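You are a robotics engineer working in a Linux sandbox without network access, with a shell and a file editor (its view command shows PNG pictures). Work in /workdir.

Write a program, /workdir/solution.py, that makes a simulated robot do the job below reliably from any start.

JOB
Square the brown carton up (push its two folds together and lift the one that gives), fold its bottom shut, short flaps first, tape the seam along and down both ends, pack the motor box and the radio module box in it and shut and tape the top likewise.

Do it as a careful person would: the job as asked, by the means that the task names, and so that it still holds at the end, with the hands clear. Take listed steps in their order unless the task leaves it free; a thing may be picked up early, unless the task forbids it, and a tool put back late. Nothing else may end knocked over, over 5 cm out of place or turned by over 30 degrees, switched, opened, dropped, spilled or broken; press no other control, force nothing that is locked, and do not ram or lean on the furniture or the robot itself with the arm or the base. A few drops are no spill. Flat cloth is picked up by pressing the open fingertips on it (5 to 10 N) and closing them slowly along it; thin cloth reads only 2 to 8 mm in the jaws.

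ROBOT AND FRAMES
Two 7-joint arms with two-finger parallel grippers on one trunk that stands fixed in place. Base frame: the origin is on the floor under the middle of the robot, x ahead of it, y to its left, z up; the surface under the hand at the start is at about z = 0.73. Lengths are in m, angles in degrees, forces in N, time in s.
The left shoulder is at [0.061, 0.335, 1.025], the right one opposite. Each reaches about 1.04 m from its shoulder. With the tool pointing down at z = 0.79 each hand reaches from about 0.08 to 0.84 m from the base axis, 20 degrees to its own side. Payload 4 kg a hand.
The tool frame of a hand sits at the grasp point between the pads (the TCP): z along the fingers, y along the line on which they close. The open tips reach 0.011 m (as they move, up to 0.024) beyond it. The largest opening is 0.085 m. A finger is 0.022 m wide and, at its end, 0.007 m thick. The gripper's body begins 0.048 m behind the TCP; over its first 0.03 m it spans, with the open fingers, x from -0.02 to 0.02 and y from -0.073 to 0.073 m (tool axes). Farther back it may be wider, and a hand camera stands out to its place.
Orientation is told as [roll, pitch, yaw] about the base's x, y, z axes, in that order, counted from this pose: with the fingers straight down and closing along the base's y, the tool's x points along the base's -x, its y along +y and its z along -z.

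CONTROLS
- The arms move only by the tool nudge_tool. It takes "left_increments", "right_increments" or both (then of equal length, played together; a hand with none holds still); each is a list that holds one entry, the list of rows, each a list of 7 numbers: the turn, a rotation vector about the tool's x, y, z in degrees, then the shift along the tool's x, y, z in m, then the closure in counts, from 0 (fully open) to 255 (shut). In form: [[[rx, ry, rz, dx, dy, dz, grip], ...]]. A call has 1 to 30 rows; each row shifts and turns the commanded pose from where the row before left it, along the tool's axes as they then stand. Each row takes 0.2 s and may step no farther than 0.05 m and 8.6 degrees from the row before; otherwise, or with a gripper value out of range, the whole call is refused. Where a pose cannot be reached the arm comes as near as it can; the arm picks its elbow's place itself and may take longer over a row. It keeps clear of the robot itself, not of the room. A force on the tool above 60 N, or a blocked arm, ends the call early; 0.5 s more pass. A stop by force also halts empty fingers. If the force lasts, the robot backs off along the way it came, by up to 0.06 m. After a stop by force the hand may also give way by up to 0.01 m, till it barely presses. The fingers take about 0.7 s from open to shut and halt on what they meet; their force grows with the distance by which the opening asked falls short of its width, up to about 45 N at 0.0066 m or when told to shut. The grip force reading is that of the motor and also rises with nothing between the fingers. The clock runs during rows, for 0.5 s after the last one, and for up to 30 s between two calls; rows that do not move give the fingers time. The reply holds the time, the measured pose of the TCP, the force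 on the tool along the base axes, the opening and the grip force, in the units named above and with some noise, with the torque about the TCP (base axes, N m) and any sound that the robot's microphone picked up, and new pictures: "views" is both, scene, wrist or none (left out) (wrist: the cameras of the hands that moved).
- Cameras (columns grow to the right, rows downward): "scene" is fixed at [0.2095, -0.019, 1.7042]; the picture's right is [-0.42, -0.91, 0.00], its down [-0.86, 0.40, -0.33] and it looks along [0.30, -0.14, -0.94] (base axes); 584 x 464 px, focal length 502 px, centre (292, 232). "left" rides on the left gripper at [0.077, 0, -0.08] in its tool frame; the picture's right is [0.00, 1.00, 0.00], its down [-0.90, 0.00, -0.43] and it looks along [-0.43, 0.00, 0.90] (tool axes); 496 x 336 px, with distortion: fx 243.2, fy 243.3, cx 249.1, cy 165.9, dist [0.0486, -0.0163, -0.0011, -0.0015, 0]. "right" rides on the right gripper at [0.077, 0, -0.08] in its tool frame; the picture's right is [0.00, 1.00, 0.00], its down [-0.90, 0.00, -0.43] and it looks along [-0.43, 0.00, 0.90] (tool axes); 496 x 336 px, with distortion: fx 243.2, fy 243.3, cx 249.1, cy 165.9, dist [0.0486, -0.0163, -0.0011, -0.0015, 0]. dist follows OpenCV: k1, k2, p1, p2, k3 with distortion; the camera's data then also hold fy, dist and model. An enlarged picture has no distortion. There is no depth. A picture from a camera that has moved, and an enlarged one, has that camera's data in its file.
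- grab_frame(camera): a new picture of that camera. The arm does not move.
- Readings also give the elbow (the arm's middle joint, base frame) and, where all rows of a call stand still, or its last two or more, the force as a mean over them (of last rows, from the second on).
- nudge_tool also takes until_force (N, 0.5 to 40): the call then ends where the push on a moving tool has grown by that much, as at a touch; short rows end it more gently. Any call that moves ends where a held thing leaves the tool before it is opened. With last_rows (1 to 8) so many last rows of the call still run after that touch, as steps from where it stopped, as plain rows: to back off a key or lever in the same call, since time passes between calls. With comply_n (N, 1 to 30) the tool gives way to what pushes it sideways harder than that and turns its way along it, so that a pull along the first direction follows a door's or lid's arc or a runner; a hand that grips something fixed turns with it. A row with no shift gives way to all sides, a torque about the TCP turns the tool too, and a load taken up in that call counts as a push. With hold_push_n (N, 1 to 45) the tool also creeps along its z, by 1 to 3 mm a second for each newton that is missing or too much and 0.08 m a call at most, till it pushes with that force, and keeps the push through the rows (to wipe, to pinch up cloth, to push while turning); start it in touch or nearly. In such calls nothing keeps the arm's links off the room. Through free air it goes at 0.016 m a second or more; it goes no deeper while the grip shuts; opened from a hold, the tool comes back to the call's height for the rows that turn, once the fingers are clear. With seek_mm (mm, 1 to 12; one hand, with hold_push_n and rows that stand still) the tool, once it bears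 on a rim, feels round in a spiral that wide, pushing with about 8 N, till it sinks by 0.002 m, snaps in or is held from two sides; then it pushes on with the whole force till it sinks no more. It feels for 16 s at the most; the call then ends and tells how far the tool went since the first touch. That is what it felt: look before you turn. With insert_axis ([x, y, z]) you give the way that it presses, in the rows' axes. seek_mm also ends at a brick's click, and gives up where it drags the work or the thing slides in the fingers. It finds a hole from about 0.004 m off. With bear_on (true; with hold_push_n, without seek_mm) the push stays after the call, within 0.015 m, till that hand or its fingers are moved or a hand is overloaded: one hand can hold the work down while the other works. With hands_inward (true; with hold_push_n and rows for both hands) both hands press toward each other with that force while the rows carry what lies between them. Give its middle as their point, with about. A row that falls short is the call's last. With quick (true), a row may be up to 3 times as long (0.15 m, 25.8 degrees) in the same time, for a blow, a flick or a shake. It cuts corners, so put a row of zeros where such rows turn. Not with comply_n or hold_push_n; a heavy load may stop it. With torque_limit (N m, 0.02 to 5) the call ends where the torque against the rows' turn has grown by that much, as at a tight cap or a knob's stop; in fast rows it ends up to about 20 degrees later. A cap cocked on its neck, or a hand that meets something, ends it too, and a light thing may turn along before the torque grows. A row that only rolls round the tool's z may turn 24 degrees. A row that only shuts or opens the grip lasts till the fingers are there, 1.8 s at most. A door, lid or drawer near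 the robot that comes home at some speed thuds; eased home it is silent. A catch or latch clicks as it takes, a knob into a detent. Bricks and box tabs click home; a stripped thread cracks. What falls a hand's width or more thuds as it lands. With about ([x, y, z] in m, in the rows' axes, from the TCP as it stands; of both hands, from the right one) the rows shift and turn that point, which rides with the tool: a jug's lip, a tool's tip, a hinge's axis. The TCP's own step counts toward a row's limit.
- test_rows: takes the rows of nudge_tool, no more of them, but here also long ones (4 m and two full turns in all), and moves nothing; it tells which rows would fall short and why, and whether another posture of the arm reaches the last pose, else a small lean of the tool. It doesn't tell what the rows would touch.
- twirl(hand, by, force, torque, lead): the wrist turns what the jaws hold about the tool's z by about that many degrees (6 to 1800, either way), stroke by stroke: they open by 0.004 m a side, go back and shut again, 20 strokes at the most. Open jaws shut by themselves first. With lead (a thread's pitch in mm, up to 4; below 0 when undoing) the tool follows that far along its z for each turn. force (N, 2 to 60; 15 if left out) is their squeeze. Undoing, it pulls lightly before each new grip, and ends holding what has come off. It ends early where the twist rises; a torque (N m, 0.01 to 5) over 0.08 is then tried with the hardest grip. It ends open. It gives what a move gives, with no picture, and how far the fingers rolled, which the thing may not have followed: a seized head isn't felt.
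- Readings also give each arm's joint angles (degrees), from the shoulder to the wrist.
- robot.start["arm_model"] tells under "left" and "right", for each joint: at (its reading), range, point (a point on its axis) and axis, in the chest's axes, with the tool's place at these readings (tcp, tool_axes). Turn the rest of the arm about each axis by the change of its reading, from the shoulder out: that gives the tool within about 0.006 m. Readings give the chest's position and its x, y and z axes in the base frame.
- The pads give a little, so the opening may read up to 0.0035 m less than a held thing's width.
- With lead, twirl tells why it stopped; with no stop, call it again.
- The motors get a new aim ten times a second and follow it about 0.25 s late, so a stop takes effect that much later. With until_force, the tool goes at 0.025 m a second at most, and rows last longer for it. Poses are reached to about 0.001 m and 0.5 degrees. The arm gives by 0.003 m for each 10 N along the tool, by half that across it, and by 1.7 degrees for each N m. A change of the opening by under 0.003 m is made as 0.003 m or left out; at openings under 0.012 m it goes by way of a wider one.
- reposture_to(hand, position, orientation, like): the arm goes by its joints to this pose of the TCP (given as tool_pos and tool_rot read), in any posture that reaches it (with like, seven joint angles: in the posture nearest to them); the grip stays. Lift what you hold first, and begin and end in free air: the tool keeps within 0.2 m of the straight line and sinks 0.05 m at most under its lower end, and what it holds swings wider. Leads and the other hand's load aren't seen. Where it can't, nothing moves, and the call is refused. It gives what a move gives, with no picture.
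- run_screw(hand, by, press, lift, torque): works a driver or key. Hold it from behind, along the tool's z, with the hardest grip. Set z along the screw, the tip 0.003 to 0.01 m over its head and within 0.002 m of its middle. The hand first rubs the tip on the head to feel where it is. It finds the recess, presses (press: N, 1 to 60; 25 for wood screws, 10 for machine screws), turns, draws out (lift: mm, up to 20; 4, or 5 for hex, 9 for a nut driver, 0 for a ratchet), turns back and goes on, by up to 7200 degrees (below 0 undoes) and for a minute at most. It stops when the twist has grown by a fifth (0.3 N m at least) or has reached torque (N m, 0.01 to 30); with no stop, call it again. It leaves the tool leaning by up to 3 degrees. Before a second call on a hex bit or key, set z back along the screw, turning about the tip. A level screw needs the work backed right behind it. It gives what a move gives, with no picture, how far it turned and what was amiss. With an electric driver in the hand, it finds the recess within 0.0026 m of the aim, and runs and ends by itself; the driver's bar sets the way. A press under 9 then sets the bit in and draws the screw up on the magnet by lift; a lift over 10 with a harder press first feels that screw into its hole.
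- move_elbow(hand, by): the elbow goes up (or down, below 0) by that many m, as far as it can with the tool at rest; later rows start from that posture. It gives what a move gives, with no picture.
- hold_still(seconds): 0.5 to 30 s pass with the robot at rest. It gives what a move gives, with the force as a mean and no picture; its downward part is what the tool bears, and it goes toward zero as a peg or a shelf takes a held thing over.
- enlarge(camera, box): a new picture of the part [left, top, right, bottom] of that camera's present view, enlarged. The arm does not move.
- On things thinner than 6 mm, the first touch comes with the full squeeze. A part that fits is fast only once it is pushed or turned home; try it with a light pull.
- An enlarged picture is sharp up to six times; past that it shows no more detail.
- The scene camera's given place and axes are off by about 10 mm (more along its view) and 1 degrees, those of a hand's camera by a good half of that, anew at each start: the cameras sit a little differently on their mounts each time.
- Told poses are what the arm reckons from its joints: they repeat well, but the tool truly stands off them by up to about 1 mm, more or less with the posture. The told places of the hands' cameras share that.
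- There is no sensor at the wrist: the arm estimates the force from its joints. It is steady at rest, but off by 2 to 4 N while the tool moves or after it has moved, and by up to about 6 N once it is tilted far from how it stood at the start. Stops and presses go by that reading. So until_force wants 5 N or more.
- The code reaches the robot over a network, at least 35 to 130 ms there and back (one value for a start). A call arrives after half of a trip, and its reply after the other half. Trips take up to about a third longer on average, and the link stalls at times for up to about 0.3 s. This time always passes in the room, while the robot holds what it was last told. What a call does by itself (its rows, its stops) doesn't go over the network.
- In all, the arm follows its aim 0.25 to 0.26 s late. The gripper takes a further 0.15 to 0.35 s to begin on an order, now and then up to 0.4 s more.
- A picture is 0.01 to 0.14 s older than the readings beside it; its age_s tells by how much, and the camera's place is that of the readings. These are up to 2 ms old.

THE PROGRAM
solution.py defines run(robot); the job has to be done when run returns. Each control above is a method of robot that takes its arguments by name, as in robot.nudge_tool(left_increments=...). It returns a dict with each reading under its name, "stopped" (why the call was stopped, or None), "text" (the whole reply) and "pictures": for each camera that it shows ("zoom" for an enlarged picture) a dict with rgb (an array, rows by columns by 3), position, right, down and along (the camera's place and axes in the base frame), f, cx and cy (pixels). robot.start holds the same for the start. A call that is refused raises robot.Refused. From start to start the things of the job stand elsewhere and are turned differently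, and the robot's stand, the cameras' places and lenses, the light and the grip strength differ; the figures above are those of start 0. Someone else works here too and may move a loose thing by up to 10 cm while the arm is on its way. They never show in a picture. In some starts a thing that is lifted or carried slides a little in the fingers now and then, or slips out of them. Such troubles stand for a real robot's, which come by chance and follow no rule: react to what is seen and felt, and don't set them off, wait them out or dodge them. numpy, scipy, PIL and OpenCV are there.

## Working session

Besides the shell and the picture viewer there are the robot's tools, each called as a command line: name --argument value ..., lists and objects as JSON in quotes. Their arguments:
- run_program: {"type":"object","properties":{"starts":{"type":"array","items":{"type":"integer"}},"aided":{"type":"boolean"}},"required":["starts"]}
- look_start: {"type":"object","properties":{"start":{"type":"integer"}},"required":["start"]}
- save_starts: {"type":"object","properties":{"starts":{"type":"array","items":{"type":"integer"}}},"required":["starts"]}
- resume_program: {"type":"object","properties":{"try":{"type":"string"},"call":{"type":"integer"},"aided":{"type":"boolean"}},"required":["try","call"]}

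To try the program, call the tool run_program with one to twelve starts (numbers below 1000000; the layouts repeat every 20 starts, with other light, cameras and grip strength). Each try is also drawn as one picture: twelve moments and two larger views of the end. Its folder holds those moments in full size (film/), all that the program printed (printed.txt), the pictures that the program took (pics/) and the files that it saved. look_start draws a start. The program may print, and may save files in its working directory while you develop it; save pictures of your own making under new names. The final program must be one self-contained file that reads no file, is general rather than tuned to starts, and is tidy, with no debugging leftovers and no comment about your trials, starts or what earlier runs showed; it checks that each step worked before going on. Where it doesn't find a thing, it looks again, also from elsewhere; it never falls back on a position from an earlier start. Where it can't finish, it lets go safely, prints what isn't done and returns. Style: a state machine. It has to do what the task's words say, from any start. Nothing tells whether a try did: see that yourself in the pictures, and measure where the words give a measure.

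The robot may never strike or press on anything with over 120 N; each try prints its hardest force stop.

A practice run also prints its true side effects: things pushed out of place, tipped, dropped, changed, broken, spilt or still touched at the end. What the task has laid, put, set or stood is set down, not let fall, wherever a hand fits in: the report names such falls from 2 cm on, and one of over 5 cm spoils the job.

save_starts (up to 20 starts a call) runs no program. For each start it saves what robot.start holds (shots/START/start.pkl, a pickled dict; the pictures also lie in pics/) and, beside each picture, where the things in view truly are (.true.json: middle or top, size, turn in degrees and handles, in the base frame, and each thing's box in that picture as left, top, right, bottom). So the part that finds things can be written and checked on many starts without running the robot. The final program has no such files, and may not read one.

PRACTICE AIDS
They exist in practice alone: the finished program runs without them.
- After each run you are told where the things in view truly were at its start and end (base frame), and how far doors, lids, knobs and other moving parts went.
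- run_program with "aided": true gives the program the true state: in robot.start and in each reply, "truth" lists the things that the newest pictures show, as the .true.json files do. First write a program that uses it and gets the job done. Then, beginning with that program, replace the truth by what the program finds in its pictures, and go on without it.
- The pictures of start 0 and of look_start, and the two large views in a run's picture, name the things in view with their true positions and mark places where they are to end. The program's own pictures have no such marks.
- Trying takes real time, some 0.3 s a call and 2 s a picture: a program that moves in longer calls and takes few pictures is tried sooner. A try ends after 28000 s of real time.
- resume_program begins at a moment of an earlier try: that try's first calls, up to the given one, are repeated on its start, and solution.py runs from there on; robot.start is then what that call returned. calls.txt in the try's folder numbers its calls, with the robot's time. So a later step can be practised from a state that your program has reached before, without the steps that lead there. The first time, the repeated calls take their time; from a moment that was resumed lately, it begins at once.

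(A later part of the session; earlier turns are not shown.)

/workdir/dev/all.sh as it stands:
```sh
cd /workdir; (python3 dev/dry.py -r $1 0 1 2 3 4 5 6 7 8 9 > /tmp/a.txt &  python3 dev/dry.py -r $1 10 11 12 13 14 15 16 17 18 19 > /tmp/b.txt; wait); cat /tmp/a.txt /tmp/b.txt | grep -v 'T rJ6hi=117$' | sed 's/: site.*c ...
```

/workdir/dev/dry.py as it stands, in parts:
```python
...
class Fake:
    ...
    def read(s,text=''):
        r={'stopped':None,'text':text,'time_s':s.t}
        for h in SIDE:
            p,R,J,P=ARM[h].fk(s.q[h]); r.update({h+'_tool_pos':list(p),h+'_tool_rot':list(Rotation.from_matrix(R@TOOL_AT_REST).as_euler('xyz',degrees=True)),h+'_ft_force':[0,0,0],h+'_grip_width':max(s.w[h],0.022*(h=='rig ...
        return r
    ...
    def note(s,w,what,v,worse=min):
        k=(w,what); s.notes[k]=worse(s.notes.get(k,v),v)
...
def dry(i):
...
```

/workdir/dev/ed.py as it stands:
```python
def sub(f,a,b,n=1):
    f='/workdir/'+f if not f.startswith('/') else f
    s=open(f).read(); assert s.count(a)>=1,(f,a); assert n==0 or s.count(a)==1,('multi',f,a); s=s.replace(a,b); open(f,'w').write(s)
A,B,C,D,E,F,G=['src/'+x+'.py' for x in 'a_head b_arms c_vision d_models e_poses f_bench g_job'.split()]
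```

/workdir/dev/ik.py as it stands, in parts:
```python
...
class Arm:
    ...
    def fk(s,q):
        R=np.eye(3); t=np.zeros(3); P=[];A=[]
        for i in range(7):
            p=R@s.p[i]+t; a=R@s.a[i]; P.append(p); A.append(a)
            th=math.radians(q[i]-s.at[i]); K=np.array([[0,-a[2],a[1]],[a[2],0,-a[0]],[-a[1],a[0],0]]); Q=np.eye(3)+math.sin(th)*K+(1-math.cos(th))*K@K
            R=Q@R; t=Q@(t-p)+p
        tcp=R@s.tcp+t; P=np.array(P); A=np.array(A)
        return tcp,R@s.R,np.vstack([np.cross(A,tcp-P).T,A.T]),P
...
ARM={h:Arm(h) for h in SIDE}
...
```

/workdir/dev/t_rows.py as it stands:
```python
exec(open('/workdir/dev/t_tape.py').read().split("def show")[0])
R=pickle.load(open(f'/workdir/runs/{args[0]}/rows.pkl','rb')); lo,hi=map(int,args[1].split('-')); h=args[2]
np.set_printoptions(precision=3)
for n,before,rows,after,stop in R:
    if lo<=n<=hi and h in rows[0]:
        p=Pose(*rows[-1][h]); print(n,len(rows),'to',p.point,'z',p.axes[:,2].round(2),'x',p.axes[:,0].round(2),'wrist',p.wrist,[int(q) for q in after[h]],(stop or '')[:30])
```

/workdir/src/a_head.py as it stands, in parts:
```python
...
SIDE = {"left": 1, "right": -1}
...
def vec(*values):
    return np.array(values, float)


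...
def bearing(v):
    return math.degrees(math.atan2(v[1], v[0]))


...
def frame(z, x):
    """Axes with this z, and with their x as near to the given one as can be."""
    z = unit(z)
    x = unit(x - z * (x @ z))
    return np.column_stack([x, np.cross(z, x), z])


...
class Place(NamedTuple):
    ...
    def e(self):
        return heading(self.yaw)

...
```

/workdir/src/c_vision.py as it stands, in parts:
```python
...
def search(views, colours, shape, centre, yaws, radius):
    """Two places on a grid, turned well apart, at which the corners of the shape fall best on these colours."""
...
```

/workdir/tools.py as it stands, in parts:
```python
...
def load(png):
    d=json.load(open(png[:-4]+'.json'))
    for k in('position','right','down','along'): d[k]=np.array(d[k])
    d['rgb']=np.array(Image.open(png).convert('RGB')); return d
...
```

run_program --starts '[69]' --aided true

```text
start 69: the program ran to its end; ended at 249 s after 165 calls; force stops 0; side effects: none; picture: runs/091_start69/film.png
truly, at the start (base frame, m): brown carton middle [0.475, 0.038, 0.732], turned -99.0 degrees; motor box middle [0.573, 0.195, 0.75], turned -92.0 degrees; brown carton inside top [0.434, 0.045, 0.803], turned -99.0 degrees; radio module box middle [0.465, 0.263, 0.746], turned -168.0 degrees; brown carton back top flap middle [0.535, -0.114, 0.741], turned to 0.0 degrees (shut 90.0, open 0.0); brown carton back wall middle [0.452, -0.1, 0.741], turned to 178.0 degrees (shut 90.0, open 0.0); brown carton front top flap middle [0.558, 0.024, 0.732], turned to 0.0 degrees (shut 90.0, open 0.0); brown carton left top flap middle [0.559, 0.054, 0.738], turned to 0.0 degrees (shut 90.0, open 0.0); brown carton back bottom flap middle [0.369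, -0.086, 0.741], turned to 0.0 degrees (shut 90.0, open 0.0); brown carton left wall middle [0.48, 0.068, 0.738], turned to 2.0 degrees (shut 90.0, open 0.0); folded orange t-shirt middle [0.54, 0.468, 0.761], turned -89.0 degrees; brown carton front bottom flap middle [0.392, 0.052, 0.732], turned to 0.0 degrees (shut 90.0, open 0.0); brown carton left bottom flap middle [0.401, 0.081, 0.738], turned to 0.0 degrees (shut 90.0, open 0.0); carton leaflet middle [0.839, 0.029, 0.863], turned -84.0 degrees; red tape gun middle [0.573, -0.449, 0.759], turned 9.0 degrees
truly, at the end (base frame, m): brown carton middle [0.488, 0.068, 0.833], turned -92.0 degrees; brown carton left wall middle [0.486, 0.004, 0.935], turned to 85.6 degrees (shut 90.0, open 0.0); brown carton left bottom flap middle [0.406, 0.006, 0.935], turned to 0.0 degrees (shut 90.0, open 0.0); brown carton back wall middle [0.484, -0.076, 0.834], turned to 94.4 degrees (shut 90.0, open 0.0); brown carton front bottom flap middle [0.405, 0.071, 0.833], turned to 0.1 degrees (shut 90.0, open 0.0); brown carton left top flap middle [0.566, 0.001, 0.935], turned to 0.0 degrees (shut 90.0, open 0.0); brown carton back bottom flap middle [0.4, -0.073, 0.834], turned to 0.0 degrees (shut 90.0, open 0.0); brown carton back top flap middle [0.568, -0.078, 0.834], turned to 0.0 degrees (shut 90.0, open 0.0); brown carton front top flap middle [0.572, 0.065, 0.833], turned to 0.1 degrees (shut 90.0, open 0.0); brown carton right bottom flap middle [0.406, -0.009, 0.732], turned to 0.0 degrees (shut 90.0, open 0.0); brown carton right top flap middle [0.566, -0.014, 0.732], turned to 0.2 degrees (shut 90.0, open 0.0); red tape gun middle [0.573, -0.449, 0.759], turned 9.0 degrees; folded orange t-shirt middle [0.54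, 0.468, 0.761], turned -89.0 degrees; carton leaflet middle [0.839, 0.029, 0.863], turned -84.0 degrees
truly, parts that move: brown carton back top flap turns from 90 (shut) to 0 (open) degrees: 0 at the start, 0 to 0 on the way, 0 at the end; brown carton back wall turns from 90 (shut) to 0 (open) degrees: 178 at the start, 45 to 178 on the way, 94.4 at the end; brown carton front top flap turns from 90 (shut) to 0 (open) degrees: 0 at the start, 0 to 0.1 on the way, 0.1 at the end; brown carton left top flap turns from 90 (shut) to 0 (open) degrees: 0 at the start, 0 to 0 on the way, 0 at the end; brown carton back bottom flap turns from 90 (shut) to 0 (open) degrees: 0 at the start, 0 to 0 on the way, 0 at the end; brown carton left wall turns from 90 (shut) to 0 (open) degrees: 2 at the start, 2 to 135 on the way, 85.6 at the end; brown carton front bottom flap turns from 90 (shut) to 0 (open) degrees: 0 at the start, 0 to 0.1 on the way, 0.1 at the end; brown carton left bottom flap turns from 90 (shut) to 0 (open) degrees: 0 at the start, 0 to 0 on the way, 0 at the end
```

```bash
cd /workdir && tail -22 runs/091_start69/log.txt | cut -c1-260; python3 dev/t_rows.py 091_start69 128-170 right
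```

```text
   [104] saw motor box [0.642 0.174] -89.6 [] q=0.92 moved 2 err [0.8 2.2] -0.6  (0.1s)
      [106] confirm motor box 73/73
      [109] confirm motor box 131/131
lay the flat carton ready
   [117] t=159 [-15, 60, 3, 29, -3, 90, 16] [-8, 11, -3, 90, 0, 77, 35]
   [121] saw flat carton [ 0.464 -0.03 ] -99.7 [] q=0.91 moved 0 err [-0.1  0.9] -0.7  (0.2s)
      [125] confirm flat carton 504/506
      [128] confirm flat carton 414/414
      [129] align l lag [ 2. -0.  4.] F [-2.  2.  6.] r lag [2. 0. 7.] F [-2. -2. 14.]
      [131] align l lag [ 3. -0.  4.] F [2. 0. 6.] r lag [-1.  1.  7.] F [-5. -0.  8.]
square the carton up
   [132] t=183 [14, 33, 9, 100, -23, 52, -62] [36, 40, 12, 86, -26, 55, -81]
   [135] saw flat carton [0.487 0.091] -91.3 [] q=0.96 moved 2 err [0.1 1.1] -0.3  (0.3s)
      [140] confirm flat carton 327/328
      [144] square l lag [3. 6. 3.] F [-0. 12.  5.] r lag [ 0. -7. -0.] F [-0. -9. -2.]
      [148] square l lag [ 3. -3.  8.] F [-0.  0. 13.]
stand the carton bottom up
   [152] t=230 [14, 24, -10, 87, -16, 61, -15] [-13, 20, 3, 95, -25, 72, -65]
   [160] saw opened carton [ 0.486 -0.004] -2.0 [86.] q=0.92 moved 5 err [0.  0.1] -0.0 BBF0 BTF0 BW94 FBF0 FTF0 LBF0 LTF0 LW86 RBF0 RTF0 RW86 (0.4s)
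      [165] stop: stopped in row 5 (right hand): the arm was blocked (upper arm on something outside); the commanded pose is now the measured one
setback an arm was stopped: stopped in row 5 (right hand): the arm was blocked (upper arm on something outside); the commanded pose is now the measured one
ABORTED
129 7 to [ 0.451 -0.124  0.761] z [-0.08  0.23 -0.97] x [ 0.33 -0.91 -0.24] wrist [ 0.476 -0.195  1.061] [21, 41, 5, 108, -31, 35, -60] 
130 30 to [ 0.486 -0.003  0.761] z [-0.08  0.23 -0.97] x [ 0.33 -0.91 -0.24] wrist [ 0.512 -0.073  1.061] [34, 48, 8, 91, -30, 43, -75] 
131 6 to [ 0.49  -0.003  0.761] z [-0.08  0.23 -0.97] x [ 0.33 -0.91 -0.24] wrist [ 0.516 -0.073  1.061] [34, 48, 8, 90, -30, 43, -76] 
132 4 to [ 0.49  -0.003  0.86 ] z [-0.08  0.23 -0.97] x [ 0.33 -0.91 -0.24] wrist [ 0.516 -0.073  1.16 ] [36, 40, 12, 86, -26, 55, -81] 
133 4 to [ 0.547 -0.034  0.958] z [-0.23  0.49 -0.84] x [ 0.35 -0.76 -0.54] wrist [ 0.618 -0.187  1.218] [16, 42, 4, 69, -36, 78, -67] 
136 1 to [ 0.547 -0.034  0.958] z [-0.23  0.49 -0.84] x [ 0.35 -0.76 -0.54] wrist [ 0.618 -0.187  1.218] [16, 42, 4, 69, -36, 78, -67] 
137 5 to [ 0.493 -0.09   0.871] z [-0.04  0.09 -1.  ] x [ 0.05 -0.99 -0.09] wrist [ 0.506 -0.117  1.179] [38, 35, 19, 92, -20, 55, -96] 
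138 4 to [ 0.482 -0.102  0.853] z [ 0.  0. -1.] x [-0.02 -1.   -0.  ] wrist [ 0.482 -0.102  1.163] [43, 36, 23, 96, -17, 51, -104] 
141 5 to [ 0.482 -0.102  0.753] z [ 0.  0. -1.] x [-0.02 -1.    0.  ] wrist [ 0.482 -0.102  1.063] [40, 46, 19, 100, -22, 37, -99] 
142 7 to [ 0.483 -0.088  0.753] z [ 0.  0. -1.] x [-0.02 -1.    0.  ] wrist [ 0.483 -0.088  1.063] [41, 46, 19, 98, -22, 38, -101] 
143 30 to [ 0.483 -0.089  0.754] z [ 0.    0.03 -1.  ] x [-0.02 -1.   -0.03] wrist [ 0.483 -0.098  1.063] [40, 46, 18, 99, -23, 37, -99] 
144 3 to [ 0.483 -0.09   0.754] z [ 0.    0.05 -1.  ] x [-0.02 -1.   -0.05] wrist [ 0.482 -0.104  1.063] [38, 46, 17, 100, -24, 36, -98] 
145 24 to [ 0.483 -0.099  0.756] z [ 0.01  0.41 -0.91] x [-0.02 -0.91 -0.41] wrist [ 0.48  -0.225  1.039] [7, 45, -9, 109, -41, 24, -67] 
146 8 to [ 0.478 -0.319  0.906] z [ 0.01  0.41 -0.91] x [-0.02 -0.91 -0.41] wrist [ 0.475 -0.444  1.189] [-14, 27, 1, 104, -28, 58, -57] 
150 25 to [ 0.478 -0.319  0.906] z [ 0.01  0.41 -0.91] x [-0.02 -0.91 -0.41] wrist [ 0.475 -0.444  1.189] [-14, 27, 1, 104, -28, 58, -57] 
152 4 to [ 0.478 -0.319  1.   ] z [ 0.01  0.41 -0.91] x [-0.02 -0.91 -0.41] wrist [ 0.475 -0.444  1.283] [-13, 20, 3, 95, -25, 72, -65] 
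153 5 to [ 0.532 -0.166  1.047] z [-0.19  0.48 -0.86] x [ 0.3  -0.8  -0.52] wrist [ 0.592 -0.315  1.311] [-1, 32, -4, 70, -26, 88, -68] 
154 4 to [ 0.543 -0.135  1.056] z [-0.23  0.49 -0.84] x [ 0.35 -0.76 -0.54] wrist [ 0.615 -0.288  1.315] [1, 36, -6, 62, -27, 92, -70] 
155 3 to [ 0.543 -0.135  1.056] z [-0.23  0.49 -0.84] x [ 0.35 -0.76 -0.54] wrist [ 0.615 -0.288  1.315] [1, 36, -6, 62, -27, 92, -70] 
156 1 to [ 0.543 -0.135  1.056] z [-0.23  0.49 -0.84] x [ 0.35 -0.76 -0.54] wrist [ 0.615 -0.288  1.315] [1, 35, -6, 63, -27, 91, -69] 
164 6 to [ 0.493 -0.138  1.026] z [-0.11  0.79 -0.61] x [ 0.84 -0.26 -0.48] wrist [ 0.526 -0.382  1.214] [-20, 31, -20, 94, -43, 72, -7] 
165 5 to [ 0.451 -0.141  1.002] z [ 0.01  0.94 -0.34] x [ 1.   -0.01 -0.  ] wrist [ 0.449 -0.432  1.108] [-42, 41, -42, 112, -51, 58, 41] stopped in row 5 (right hand):
```

```bash
cd /workdir && cat > dev/t_elbow.py <<'E'
import pickle,glob,sys,json,re,numpy as np
def wall(s):
    t=json.load(open(glob.glob(f'/workdir/shots/{s%20}/pics/*scene*.true.json')[0]))
    t=t['things'] if isinstance(t,dict) else t
    return max(x['centre'][1] for x in t if 'shirt' in x['name'])-0.004-1.06
for d in sorted(glob.glob('/workdir/runs/*/rows.pkl')):
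    m=re.search(r'(\d+)_start(\d+)',d)
    if int(m[1])<int(sys.argv[1]): continue
    try: R=pickle.load(open(d,'rb')); w=wall(int(m[2]))
    except Exception as e: print(d,e); continue
    if len(R)<20: continue
    out=[]
    for n,before,rows,after,stop in R:
        q=np.radians(after['right']); y=-0.335+0.4207*np.sin(q[1])*np.sin(q[0])
        out.append((y-w,n,[int(x) for x in after['right'][:4]]))
    out.sort()
    if w>-0.7: print(m[0],'wall %.2f'%w,*['%.3f@%d%s'%o for o in out[:3]])
E
python3 dev/t_elbow.py 80; python3 - <<'E'
import json,glob
for s in range(20):
    t=json.load(open(glob.glob(f'/workdir/shots/{s}/pics/*scene*.true.json')[0])); t=t['things'] if isinstance(t,dict) else t
    g=[x for x in t if 'gun' in x['name']]
    print(s,round(max(x['centre'][1] for x in t if 'shirt' in x['name'])-1.064,3),g and round(g[0]['centre'][1]-0.017-0.14,3),end=' | ')
E
```

```text
080_start7 wall -0.64 0.369@92[17, 28, 11, 95] 0.369@89[17, 28, 11, 95] 0.422@93[42, 23, 25, 115]
081_start12 wall -0.64 0.108@141[-33, 59, -20, 115] 0.114@142[-32, 59, -21, 116] 0.136@139[-42, 37, -27, 113]
081_start14 wall -0.59 0.098@129[-26, 58, -21, 120] 0.103@300[-30, 46, -40, 106] 0.109@130[-24, 58, -21, 120]
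081_start2 wall -0.70 0.152@138[-47, 42, -31, 104] 0.167@140[-32, 59, -13, 105] 0.173@141[-31, 58, -14, 106]
081_start5 wall -0.64 0.262@59[-21, 16, 4, 84] 0.262@61[-21, 16, 4, 84] 0.262@63[-21, 16, 4, 84]
081_start6 wall -0.64 0.093@133[-36, 59, -22, 124] 0.099@134[-35, 59, -23, 125] 0.111@131[-48, 38, -37, 118]
/workdir/runs/081_start8/rows.pkl max() iterable argument is empty
082_start25 wall -0.64 0.099@291[-36, 56, -26, 101] 0.109@162[-33, 58, -18, 113] 0.110@544[-31, 63, -23, 94]
082_start29 wall -0.59 0.065@138[-43, 41, -41, 112] 0.097@140[-26, 59, -20, 116] 0.105@141[-24, 59, -21, 116]
082_start33 wall -0.70 0.113@285[-38, 72, -33, 144] 0.167@149[-32, 59, -20, 114] 0.172@150[-31, 59, -21, 115]
082_start36 wall -0.60 0.115@131[-35, 36, -30, 116] 0.137@219[-18, 71, -18, 100] 0.142@300[-24, 44, -30, 104]
082_start37 wall -0.69 0.124@318[-39, 61, -77, 59] 0.172@172[-31, 56, -7, 126] 0.178@294[-26, 71, -13, 93]
082_start39 wall -0.69 0.134@131[-38, 59, -21, 115] 0.140@132[-37, 59, -22, 116] 0.170@133[-37, 46, -24, 117]
084_start27 wall -0.64 0.066@134[-41, 59, -21, 128] 0.070@135[-40, 59, -22, 129] 0.114@136[-41, 44, -24, 130]
/workdir/runs/084_start28/rows.pkl max() iterable argument is empty
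084_start32 wall -0.64 0.118@150[-44, 40, -33, 111] 0.138@152[-28, 58, -15, 110] 0.144@153[-26, 58, -16, 111]
084_start37 wall -0.69 0.067@258[-51, 61, -46, 142] 0.084@345[-44, 68, -23, 144] 0.096@139[-46, 58, -20, 126]
087_start45 wall -0.64 0.122@179[-30, 60, -19, 107] 0.127@294[-28, 64, -11, 143] 0.127@296[-27, 69, -11, 140]
087_start46 wall -0.64 0.074@144[-40, 59, -22, 124] 0.079@145[-39, 59, -24, 125] 0.102@142[-51, 38, -37, 117]
087_start57 wall -0.69 0.126@151[-39, 59, -19, 113] 0.131@152[-38, 58, -20, 114] 0.159@149[-48, 38, -27, 110]
/workdir/runs/088_start48/rows.pkl max() iterable argument is empty
089_start47 wall -0.64 0.058@144[-43, 59, -21, 128] 0.062@145[-42, 59, -23, 129] 0.105@146[-43, 44, -25, 130]
/workdir/runs/089_start48/rows.pkl max() iterable argument is empty
089_start49 wall -0.59 0.087@148[-38, 40, -38, 113] 0.107@370[-28, 48, -38, 101] 0.133@579[-18, 72, -19, 95]
089_start52 wall -0.64 0.107@168[-32, 61, -26, 111] 0.112@169[-31, 61, -27, 112] 0.130@170[-34, 48, -30, 116]
089_start53 wall -0.70 0.164@172[-47, 39, -30, 110] 0.186@574[-26, 71, -19, 94] 0.187@174[-29, 57, -9, 112]
089_start54 wall -0.59 0.054@152[-48, 40, -44, 117] 0.129@154[-21, 56, -10, 119] 0.132@496[-18, 72, -19, 97]
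089_start56 wall -0.60 0.059@143[-45, 42, -45, 114] 0.116@311[-28, 46, -37, 103] 0.130@487[-19, 72, -21, 95]
091_start69 wall -0.59 0.067@165[-42, 41, -42, 112] 0.182@164[-20, 31, -20, 94] 0.209@146[-14, 27, 1, 104]
0 -0.796 -0.786 | 1 -0.742 -0.69 | 2 -0.696 -0.657 | 3 -0.742 -0.677 | 4 -0.742 -0.684 | 5 -0.642 -0.633 | 6 -0.642 -0.588 | 7 -0.642 -0.651 | Traceback (most recent call last):
  File "<stdin>", line 5, in <module>
ValueError: max() iterable argument is empty
```

```bash
cd /workdir && cat > dev/t_sw.py <<'E'
import pickle,sys,numpy as np
R=pickle.load(open(f'/workdir/runs/{sys.argv[1]}/rows.pkl','rb')); lo,hi=map(int,sys.argv[2].split('-'))
for n,before,rows,after,stop in R:
    if lo<=n<=hi and 'right' in rows[0]:
        p=rows[-1]['right']; print(n,len(rows),'wrist',(p[0]-0.3095*p[1][:,2]).round(2),'z',p[1][:,2].round(2),[int(q) for q in before['right'][1]],'->',[int(q) for q in after['right']])
E
python3 dev/t_sw.py 089_start47 138-160; python3 dev/t_sw.py 089_start54 149-170;  python3 dev/t_sw.py 089_start49 360-385
```

```text
141 6 wrist [ 0.43 -0.45  1.21] z [-0.11  0.79 -0.61] [-13, 23, -14, 84, -23, 87, -61] -> [-35, 23, -23, 108, -40, 76, 2]
142 5 wrist [ 0.35 -0.5   1.11] z [ 0.01  0.94 -0.34] [-35, 23, -23, 108, -40, 76, 2] -> [-52, 33, -29, 124, -49, 71, 58]
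144 10 wrist [ 0.34 -0.47  0.95] z [ 0.03  0.94 -0.34] [-47, 31, -23, 124, -50, 74, 60] -> [-43, 59, -21, 128, -58, 50, 85]
145 9 wrist [ 0.34 -0.46  0.95] z [ 0.03  0.94 -0.34] [-43, 59, -21, 128, -58, 50, 85] -> [-42, 59, -23, 129, -61, 48, 86]
146 7 wrist [ 0.35 -0.46  1.03] z [ 0.01  0.94 -0.34] [-42, 59, -23, 129, -61, 48, 86] -> [-43, 44, -25, 130, -58, 57, 73]
148 6 wrist [ 0.39 -0.42  1.04] z [-0.07  0.94 -0.32] [-28, 41, -5, 130, -63, 70, 80] -> [-20, 40, -6, 125, -64, 72, 60]
149 6 wrist [ 0.43 -0.38  1.02] z [-0.15  0.96 -0.26] [-20, 40, -6, 125, -64, 72, 60] -> [-13, 45, -6, 120, -67, 75, 42]
150 6 wrist [ 0.45 -0.34  0.98] z [-0.17  0.97 -0.16] [-13, 45, -6, 120, -67, 75, 42] -> [-8, 51, -8, 116, -73, 77, 27]
151 6 wrist [ 0.45 -0.3   0.95] z [-0.13  0.99 -0.07] [-8, 51, -8, 116, -73, 77, 27] -> [-5, 56, -11, 115, -81, 77, 14]
152 6 wrist [ 0.44 -0.26  0.93] z [-0.05  1.   -0.01] [-5, 56, -11, 115, -81, 77, 14] -> [-2, 59, -15, 116, -92, 76, 4]
154 6 wrist [ 0.43 -0.24  0.9 ] z [-0.  1. -0.] [3, 58, -8, 116, -94, 82, 4] -> [5, 64, -9, 114, -99, 81, 0]
155 7 wrist [ 0.43 -0.24  0.88] z [-0.  1. -0.] [5, 64, -9, 114, -99, 81, 0] -> [5, 66, -9, 114, -99, 81, 1]
156 6 wrist [ 0.44 -0.26  0.88] z [-0.  1. -0.] [5, 66, -9, 114, -99, 81, 1] -> [4, 66, -9, 114, -97, 81, 1]
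157 4 wrist [ 0.43 -0.29  1.  ] z [0. 1. 0.] [4, 66, -9, 114, -97, 81, 1] -> [0, 47, -8, 120, -94, 82, -11]
158 7 wrist [ 0.44 -0.38  1.19] z [-0.    0.84 -0.55] [0, 47, -8, 120, -94, 82, -11] -> [-4, 22, 4, 112, -61, 73, -2]
159 6 wrist [ 0.44 -0.39  1.31] z [ 0.    0.48 -0.88] [-4, 22, 4, 112, -61, 73, -2] -> [-4, 13, 6, 98, -30, 75, 12]
160 6 wrist [ 0.45 -0.37  1.37] z [ 0.  0. -1.] [-4, 13, 6, 98, -30, 75, 12] -> [-2, 11, 4, 90, -1, 77, 37]
150 6 wrist [ 0.5  -0.4   1.21] z [-0.11  0.79 -0.61] [-8, 32, -18, 71, -21, 88, -70] -> [-32, 30, -33, 99, -38, 69, -9]
152 5 wrist [ 0.42 -0.45  1.11] z [-0.    0.94 -0.34] [-27, 29, -27, 99, -40, 71, -7] -> [-48, 40, -44, 117, -50, 58, 46]
154 10 wrist [ 0.42 -0.42  0.95] z [-0.01  0.94 -0.34] [-24, 32, -8, 118, -62, 77, 59] -> [-21, 56, -10, 119, -70, 63, 82]
155 9 wrist [ 0.42 -0.4   0.95] z [-0.01  0.94 -0.34] [-21, 56, -10, 119, -70, 63, 82] -> [-20, 56, -11, 120, -72, 61, 82]
156 7 wrist [ 0.42 -0.4   1.03] z [-0.    0.94 -0.34] [-20, 56, -11, 120, -72, 61, 82] -> [-20, 43, -11, 121, -70, 66, 71]
157 7 wrist [ 0.49 -0.38  1.01] z [-0.16  0.96 -0.24] [-20, 43, -11, 121, -70, 66, 71] -> [-13, 49, -10, 109, -65, 76, 31]
158 7 wrist [ 0.48 -0.35  0.94] z [-0.1   0.99 -0.03] [-13, 49, -10, 109, -65, 76, 31] -> [-11, 59, -11, 109, -76, 81, 2]
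159 6 wrist [ 0.48 -0.34  0.9 ] z [0. 1. 0.] [-11, 59, -11, 109, -76, 81, 2] -> [-9, 65, -10, 107, -83, 81, -8]
160 7 wrist [ 0.48 -0.34  0.88] z [0. 1. 0.] [-9, 65, -10, 107, -83, 81, -8] -> [-9, 67, -10, 107, -83, 81, -7]
161 6 wrist [ 0.49 -0.36  0.88] z [0. 1. 0.] [-9, 67, -10, 107, -83, 81, -7] -> [-10, 67, -9, 106, -82, 82, -8]
162 4 wrist [ 0.47 -0.39  1.  ] z [0. 1. 0.] [-10, 67, -9, 106, -82, 82, -8] -> [-15, 49, -10, 113, -79, 85, -18]
163 7 wrist [ 0.46 -0.44  1.19] z [ 0.    0.84 -0.55] [-15, 49, -10, 113, -79, 85, -18] -> [-18, 26, -2, 106, -54, 78, -2]
164 6 wrist [ 0.46 -0.42  1.31] z [-0.    0.48 -0.88] [-18, 26, -2, 106, -54, 78, -2] -> [-15, 16, -2, 95, -27, 77, 13]
165 6 wrist [ 0.45 -0.37  1.37] z [ 0.  0. -1.] [-15, 16, -2, 95, -27, 77, 13] -> [-10, 12, -4, 90, 0, 78, 35]
166 7 wrist [ 0.53 -0.29  1.35] z [-0.13  0.28 -0.95] [-10, 12, -4, 90, 0, 78, 35] -> [3, 22, -2, 78, -15, 85, -24]
167 6 wrist [ 0.59 -0.22  1.32] z [-0.23  0.49 -0.84] [3, 22, -2, 78, -15, 85, -24] -> [12, 33, 1, 67, -32, 88, -72]
170 1 wrist [ 0.59 -0.22  1.33] z [-0.23  0.49 -0.84] [12, 33, 1, 67, -32, 88, -72] -> [12, 33, 1, 65, -32, 90, -73]
363 4 wrist [ 0.48 -0.15  1.29] z [-0.05  0.36 -0.93] [69, 14, 31, 107, -17, 47, -151] -> [26, 23, 4, 88, -25, 65, -106]
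364 4 wrist [ 0.63 -0.21  1.3 ] z [-0.23  0.49 -0.84] [26, 23, 4, 88, -25, 65, -106] -> [10, 40, -2, 59, -30, 89, -74]
369 6 wrist [ 0.57 -0.31  1.2 ] z [-0.14  0.78 -0.61] [10, 40, -2, 59, -30, 89, -74] -> [-8, 37, -18, 85, -44, 69, -13]
370 5 wrist [ 0.52 -0.36  1.09] z [-0.05  0.94 -0.34] [-8, 37, -18, 85, -44, 69, -13] -> [-28, 48, -38, 101, -53, 56, 41]
372 10 wrist [ 0.59 -0.32  0.93] z [-0.21  0.92 -0.34] [-16, 42, -18, 102, -65, 68, 49] -> [-8, 65, -16, 87, -58, 67, 56]
373 9 wrist [ 0.58 -0.31  0.93] z [-0.21  0.92 -0.34] [-8, 65, -16, 87, -58, 67, 56] -> [-8, 65, -16, 88, -59, 65, 56]
374 7 wrist [ 0.52 -0.32  1.01] z [-0.05  0.94 -0.34] [-8, 65, -16, 88, -59, 65, 56] -> [-12, 52, -20, 103, -69, 59, 58]
377 7 wrist [ 0.57 -0.33  0.96] z [-0.2   0.96 -0.17] [-8, 51, -14, 103, -73, 63, 59] -> [-6, 60, -10, 92, -69, 79, 19]
378 6 wrist [ 0.53 -0.34  0.9 ] z [-0.09  1.   -0.01] [-6, 60, -10, 92, -69, 79, 19] -> [-9, 65, -11, 99, -78, 82, -2]
379 6 wrist [ 0.46 -0.34  0.92] z [ 0.11  0.99 -0.06] [-9, 65, -11, 99, -78, 82, -2] -> [-9, 61, -10, 112, -90, 77, -26]
380 6 wrist [ 0.45 -0.33  0.99] z [ 0.13  0.96 -0.26] [-9, 61, -10, 112, -90, 77, -26] -> [-6, 51, -9, 116, -91, 66, -67]
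381 6 wrist [ 0.51 -0.32  1.01] z [-0.05  0.94 -0.34] [-6, 51, -9, 116, -91, 66, -67] -> [-3, 49, -5, 105, -76, 69, -117]
382 6 wrist [ 0.58 -0.31  0.94] z [-0.23  0.91 -0.34] [-3, 49, -5, 105, -76, 69, -117] -> [-1, 63, -4, 88, -66, 75, -119]
383 7 wrist [ 0.58 -0.31  0.93] z [-0.23  0.91 -0.34] [-1, 63, -4, 88, -66, 75, -119] -> [-1, 64, -4, 87, -67, 75, -118]
384 6 wrist [ 0.59 -0.33  0.93] z [-0.23  0.91 -0.34] [-1, 64, -4, 87, -67, 75, -118] -> [-2, 65, -4, 87, -66, 76, -118]
385 5 wrist [ 0.52 -0.37  1.11] z [-0.06  0.94 -0.34] [-2, 65, -4, 87, -66, 76, -118] -> [-7, 38, -3, 102, -69, 78, -130]
```

```bash
cd /workdir && wc dev/dry.py && grep -n "wall\|def \|^class " dev/dry.py | cut -c1-220
```

```text
  152   638 10239 dev/dry.py
6:def truth(i):
18:def seg(a,b,n): return a+np.linspace(0,1,n)[:,None]*(b-a)
19:def body(h,q,gun):
25:class Fake:
27:    def __init__(s,i):
30:    def read(s,text=''):
35:    def where(s):
42:    def note(s,w,what,v,worse=min):
44:    def check(s,w,hands):
60:            d=(A[h][:,1]-A[h][:,3]).min()-s.wall
61:            if d<0.02: s.note(w,n+'wall',round(d*1000))
68:    def obstacles(s):
76:    def nudge_tool(s,until_force=None,**k):
94:    def move_elbow(s,hand,by):
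104:    def reposture_to(s,hand,position,orientation,like):
111:def dry(i):
114:    ts=T.get('folded orange t-shirt',{'centre':[0.44,0.27,0]})['centre']; rb.wall=ts[1]-1.06; rb.height=None
115:    def at(c,yaw): return Place(vec(c[0],c[1],TABLE)+noise*vec(*rng.normal(0,0.008,2),0),yaw+noise*rng.normal(0,3))
128:    def recognise(views,kinds,place,radius=0):
141:    def carry(*a,**k):
```

```bash
cd /workdir && sed -n 1,110p dev/dry.py | cut -c1-240
```

```text
"""kinematic dry run: python3 dev/dry.py [-v] [-r seed] layouts..."""
import sys,io,contextlib,inspect,warnings; warnings.simplefilter("ignore")
_argv=sys.argv[1:]; sys.argv=sys.argv[:1]
exec(open('/workdir/dev/ik.py').read().split("if __name__")[0])
VERB='-v' in _argv; SEED=int(_argv[_argv.index('-r')+1]) if '-r' in _argv else None
def truth(i):
    T={}
    for f in glob.glob(f'/workdir/shots/{i}/pics/*.true.json'):
        for t in json.load(open(f))['things']:
            if t['name']=='folded orange t-shirt' and t['centre'][2]<0.75: continue
            T[t['name']]=t
    for f in glob.glob(f'/workdir/runs/04[45]_start{i}/log.pkl'):
        for x in pickle.load(open(f,'rb')):
            for t in things(x[3] or []):
                if t['name']=='folded orange t-shirt' and t['centre'][2]<0.75: continue
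                T.setdefault(t['name'],t)
    return T
def seg(a,b,n): return a+np.linspace(0,1,n)[:,None]*(b-a)
def body(h,q,gun):
    tcp,R,J,P=ARM[h].fk(q); pose=Pose(tcp,R,0)
    links=np.vstack([np.column_stack([seg(P[1],P[3],8),np.full(8,0.05)]),np.column_stack([seg(P[3],P[5],7),np.full(7,0.045)]),np.column_stack([seg(P[5],tcp-0.13*R[:,2],4),np.full(4,0.045)])])
    hand=balls_of(pose,np.array([(0,0,0,0.02),(0,0.045,-0.06,0.022),(0,-0.045,-0.06,0.022),(0.077,0,-0.08,0.025)]))
    if gun: hand=np.vstack([hand,balls_of(pose,np.array([(*GUN_SEAT.moved(ROLL),0.05),(*GUN_SEAT.moved(ROLLER),0.02)]))])
    return links,hand
class Fake:
    class Refused(Exception): pass
    def __init__(s,i):
        s.start=FakeRobot(i).start; s.q={h:vec(*s.start[h+'_joint angles']) for h in SIDE}; s.cmd={h:ARM[h].fk(s.q[h])[:2] for h in SIDE}; s.w={h:OPEN for h in SIDE}; s.t=0; s.notes={}; s.job=None; s.calls=0
        s.start=dict(s.start,**s.read()); s.hold=None
    def read(s,text=''):
        r={'stopped':None,'text':text,'time_s':s.t}
        for h in SIDE:
            p,R,J,P=ARM[h].fk(s.q[h]); r.update({h+'_tool_pos':list(p),h+'_tool_rot':list(Rotation.from_matrix(R@TOOL_AT_REST).as_euler('xyz',degrees=True)),h+'_ft_force':[0,0,0],h+'_grip_width':max(s.w[h],0.022*(h=='right')),h+'_joint angl
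        return r
    def where(s):
        f=sys._getframe(); out=[]
        while f:
            if 'g_job' in f.f_code.co_filename and f.f_code.co_name not in('run','<lambda>','see','look','see_carton'): out.append(f'{f.f_code.co_name}:{f.f_lineno}')
            if f.f_code.co_name=='travel': out.append('T')
            f=f.f_back
        return ('U.' if s.job.upright else '')+'/'.join(out[::-1])
    def note(s,w,what,v,worse=min):
        k=(w,what); s.notes[k]=worse(s.notes.get(k,v),v)
    def check(s,w,hands):
        B={h:body(h,s.q[h],h=='right' and h in s.job.arms.carrying) for h in SIDE}; A={h:np.vstack(B[h]) for h in SIDE}
        d=(np.linalg.norm(A['left'][:,None,:3]-A['right'][None,:,:3],axis=2)-A['left'][:,3:]-A['right'][:,3]).min()
        if d<0.015: s.note(w,'arms',round(d*1000))
        for h in hands:
            q=s.q[h]; L,H=B[h]; n=h[0]
            if q[5]<5: s.note(w,n+'J6',round(q[5]))
            if q[5]>116.5: s.note(w,n+'J6hi',round(q[5]),max)
            if q[3]<12: s.note(w,n+'J4lo',round(q[3]))
            if q[3]>144: s.note(w,n+'J4hi',round(q[3]),max)
            if q[1]<-10: s.note(w,n+'J2',round(q[1]))
            for j in(0,2,4,6):
                if abs(q[j])>(168 if j>2 else 125): s.note(w,f'{n}J{j+1}',round(abs(q[j])),max)
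            if L[7,2]<0.98: s.note(w,n+'elbow',round(L[7,2],2))
            d=(L[:,2]-L[:,3]).min()-TABLE
            if d<0.02: s.note(w,n+'table',round(d*1000))
            d=(A[h][:,1]-A[h][:,3]).min()-s.wall
            if d<0.02: s.note(w,n+'wall',round(d*1000))
            d=s.bench.clearance(A[h])
            if d<0.005: s.note(w,n+'leaf/cloth',round(d*1000))
            for name,(pl,half) in s.obstacles().items():
                C=A[h] if '/T' in w else np.vstack([L,H[3:4]]) if name=='carton' else L
                d=(np.linalg.norm(np.maximum(np.abs(pl.local(C[:,:3]))-half,0),axis=1)-C[:,3]).min()
                if d<(-0.014 if 'roll:' in w else 0) and not (name=='carton' and 'pack' in w and h=='left' and '/T' not in w): s.note(w,n+name,round(d*1000))
    def obstacles(s):
        o={}; j=s.job
        if s.height: o['carton']=(j.carton.level(TABLE),vec(*s.height))
        if j.gun is not None and 'right' not in j.arms.carrying: o['gun']=(Place(j.gun.at(0.045,0),j.gun.yaw),vec(0.155,0.06,0.058))
        if 'left' not in j.arms.carrying:
            for n,p in j.boxes.items():
                if np.linalg.norm((p.centre-j.carton.centre)[:2])>0.07: o[n[:5]]=(p,vec(*BOXES[n][1])*[0.5,0.5,1])
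        return o
    def nudge_tool(s,until_force=None,**k):
        rows={h[:-11]:v[0] for h,v in k.items()}; w=s.where(); text=''; s.calls+=1
        for i in range(len(next(iter(rows.values())))):
            for h,rr in rows.items():
                r=vec(*rr[i]); assert np.linalg.norm(r[:3])<=8.6 and np.linalg.norm(r[3:6])<=0.05,(w,r)
                p,R=s.cmd[h]; new=(p+R@r[3:6],turned(R,r[:3]))
                if np.abs(r[:6]).max()>1e-9: s.q[h]=follow(h,s.q[h],s.cmd[h],[new],sub=2 if min(abs(s.q[h][5]),s.q[h][3])<25 else 1)
                s.cmd[h]=new; s.w[h]=OPEN*(1-r[6]/255); t,Rt,_,_=ARM[h].fk(s.q[h])
                e=np.linalg.norm(t-new[0]); a=np.linalg.norm(turn_between(Rt,new[1]))
                if e>0.002 or a>1.5: s.note(w,h[0]+'SHORT',round(max(e*1000,a)),max)
            s.t+=0.2; s.check(w,rows)
        s.t+=0.6
        if VERB: print(f'{w:60s}',*[f"{h[0]}{[int(x) for x in s.q[h]]}" for h in rows],file=sys.stderr)
        r=s.read('heard: rip'); f=sys._getframe()
        while f:
            if f.f_code.co_name=='take': r[f.f_locals['hand']+'_grip_width']=f.f_locals['grip'].width
            f=f.f_back
        return r
    def move_elbow(s,hand,by):
        q=s.q[hand]; z0=ARM[hand].fk(q)[3][3,2]; w=s.where()
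        for _ in range(300):
            t,R,J,P=ARM[hand].fk(q); n=np.linalg.svd(J)[2][-1]; dz=ARM[hand].fk(q+n)[3][3,2]-P[3,2]
            q2=ARM[hand].solve(q+1.5*n*np.sign(dz*by),*s.cmd[hand]); z=ARM[hand].fk(q2)[3][3,2]
            if (z-P[3,2])*np.sign(by)<2e-5 or abs(z-z0)>abs(by): break
            q=s.q[hand]=q2; s.check(w,[hand])
        s.t+=3; s.calls+=1
        if VERB: print(f'{w:60s} elbow',hand[0],[int(x) for x in q],file=sys.stderr)
        return s.read()
    def reposture_to(s,hand,position,orientation,like):
        R=Rotation.from_euler('xyz',orientation,degrees=True).as_matrix()@TOOL_AT_REST; q0=s.q[hand]; p0=s.cmd[hand][0]; w=s.where(); p=vec(*position)
        q=ARM[hand].solve(vec(*like),p,R,it=30); s.cmd[hand]=(p,R); dev=0
        for u in np.linspace(0,1,20):
            s.q[hand]=q0+u*(q-q0); t=ARM[hand].fk(s.q[hand])[0]; dev=max(dev,np.linalg.norm(seg(p0,p,20)-t,axis=1).min())
        s.note(w,hand[0]+'REPOSTURE',round(dev,2),max); s.t+=4
        return s.read()
```

```bash
cd /workdir && cat > dev/t_me.py <<'E'
import sys; _a=sys.argv[1:]; sys.argv=sys.argv[:1]
exec(open('/workdir/dev/ik.py').read().split("if __name__")[0])
def sw(h,q):
    t,R,J,P=ARM[h].fk(vec(*q)); line=frame(P[5]-P[1],Z); e=(P[3]-P[1])@line
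    return bearing(e),np.hypot(e[0],e[1])*math.sqrt(1-line[2,2]**2)
out=[]
for d in sorted(glob.glob('/workdir/runs/089*/rows.pkl')):
    R=pickle.load(open(d,'rb'))
    for a,b in zip(R,R[1:]):
        for h in SIDE:
            q0,q1=vec(*a[3][h]),vec(*b[1][h][1])
            s0,r=sw(h,q0); s1,_=sw(h,q1)
            if abs(s0)>15 and b[0]-a[0]>1 and abs(s1-s0)>0.5: out.append((s0,s1,r))
o=np.array(out); print(len(o))
for lo,hi in((15,18),(18,21),(21,25),(25,30),(30,40),(40,90)):
    m=(abs(o[:,0])>=lo)&(abs(o[:,0])<hi); 
    if m.any(): print(lo,hi,m.sum(),np.percentile(np.sign(o[m,0])*o[m,1],[0,10,25,50,75,90,100]).round(0))
E
python3 dev/t_me.py
```

```text
265
15 18 153 [ 2.  6.  8. 10. 11. 12. 15.]
18 21 62 [ 1.  6. 11. 13. 15. 16. 18.]
21 25 26 [ 1.  5.  6.  9. 13. 16. 22.]
25 30 11 [ 0.  5.  7.  9. 12. 13. 14.]
30 40 10 [ 1.  4.  7. 10. 12. 15. 31.]
40 90 3 [ 6.  7.  8.  9. 10. 11. 12.]
```

```bash
cd /workdir && python3 - <<'E'
exec(open('/workdir/dev/ed.py').read())
sub('dev/dry.py',"if (z-P[3,2])*np.sign(by)<2e-5 or abs(z-z0)>abs(by): break","if (z-P[3,2])*np.sign(by)<2e-5 or abs(z-z0)>abs(by) or abs(bearing((P[3]-P[1])@frame(P[5]-P[1],Z)))<14: break")
sub('dev/dry.py',"if d<0.02: s.note(w,n+'wall',round(d*1000))","if d<0.06: s.note(w,n+'wall',round(d*1000))")
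E
bash dev/all.sh 3 | grep "wall\|==" | tr '\n' ' ' | sed 's/== /\n/g' | cut -c1-600
```

```text
0 
1 
2 
3 
4 
5      stand:361/carry_carton:189/lower:156 rwall=43      stand:361/carry_carton:190 rwall=51      stand:361/carry_carton:195 rwall=59 
6      stand:361/carry_carton:189/lower:156 rwall=45      stand:361/carry_carton:190 rwall=52 
7      stand:361/carry_carton:188/T rwall=55      stand:361/carry_carton:189/lower:156 rwall=20      stand:361/carry_carton:190 rwall=26      stand:361/carry_carton:195 rwall=34      tape:419/pick_gun:465/take:161/T rwall=57      tape:419/pick_gun:465/take:163 rwall=57      tape:419/pick_gun:465/take:164/lower:156 rwall=57      tape:419/pick_gun:465/take:166 rwall=57      tape:419/pick_gun:472/guide_gun:454 rwall=42 rleaf/cloth=4      put_gun_back:425/return_gun:528/guide_gun:454 rleaf/cloth=4 rwall=42      put_gun_back:425/return_gun:529/release:173 rwall=43      put_gun_back:425/return_gun:5
8 
9      stand:361/carry_carton:188/T rwall=38      stand:361/carry_carton:189/lower:156 rwall=31      stand:361/carry_carton:190 rwall=41      stand:361/carry_carton:195 rwall=50 
10      tape:419/pick_gun:459/T rwall=56      tape:419/pick_gun:465/take:161/T rwall=60      U.tape:419/pick_gun:459/T rwall=56      U.tape:419/pick_gun:465/take:161/T rwall=60 
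11 
12      stand:361/carry_carton:189/lower:156 rwall=45      stand:361/carry_carton:190 rwall=53 
13 
14      stand:361/carry_carton:188/T rwall=43      stand:361/carry_carton:189/lower:156 rwall=26      stand:361/carry_carton:190 rwall=35      stand:361/carry_carton:195 rwall=44 
15 
16      stand:361/carry_carton:188/T rwall=42      stand:361/carry_carton:189/lower:156 rwall=17      stand:361/carry_carton:190 rwall=26      stand:361/carry_carton:195 rwall=35 
17 
18 
19 
```

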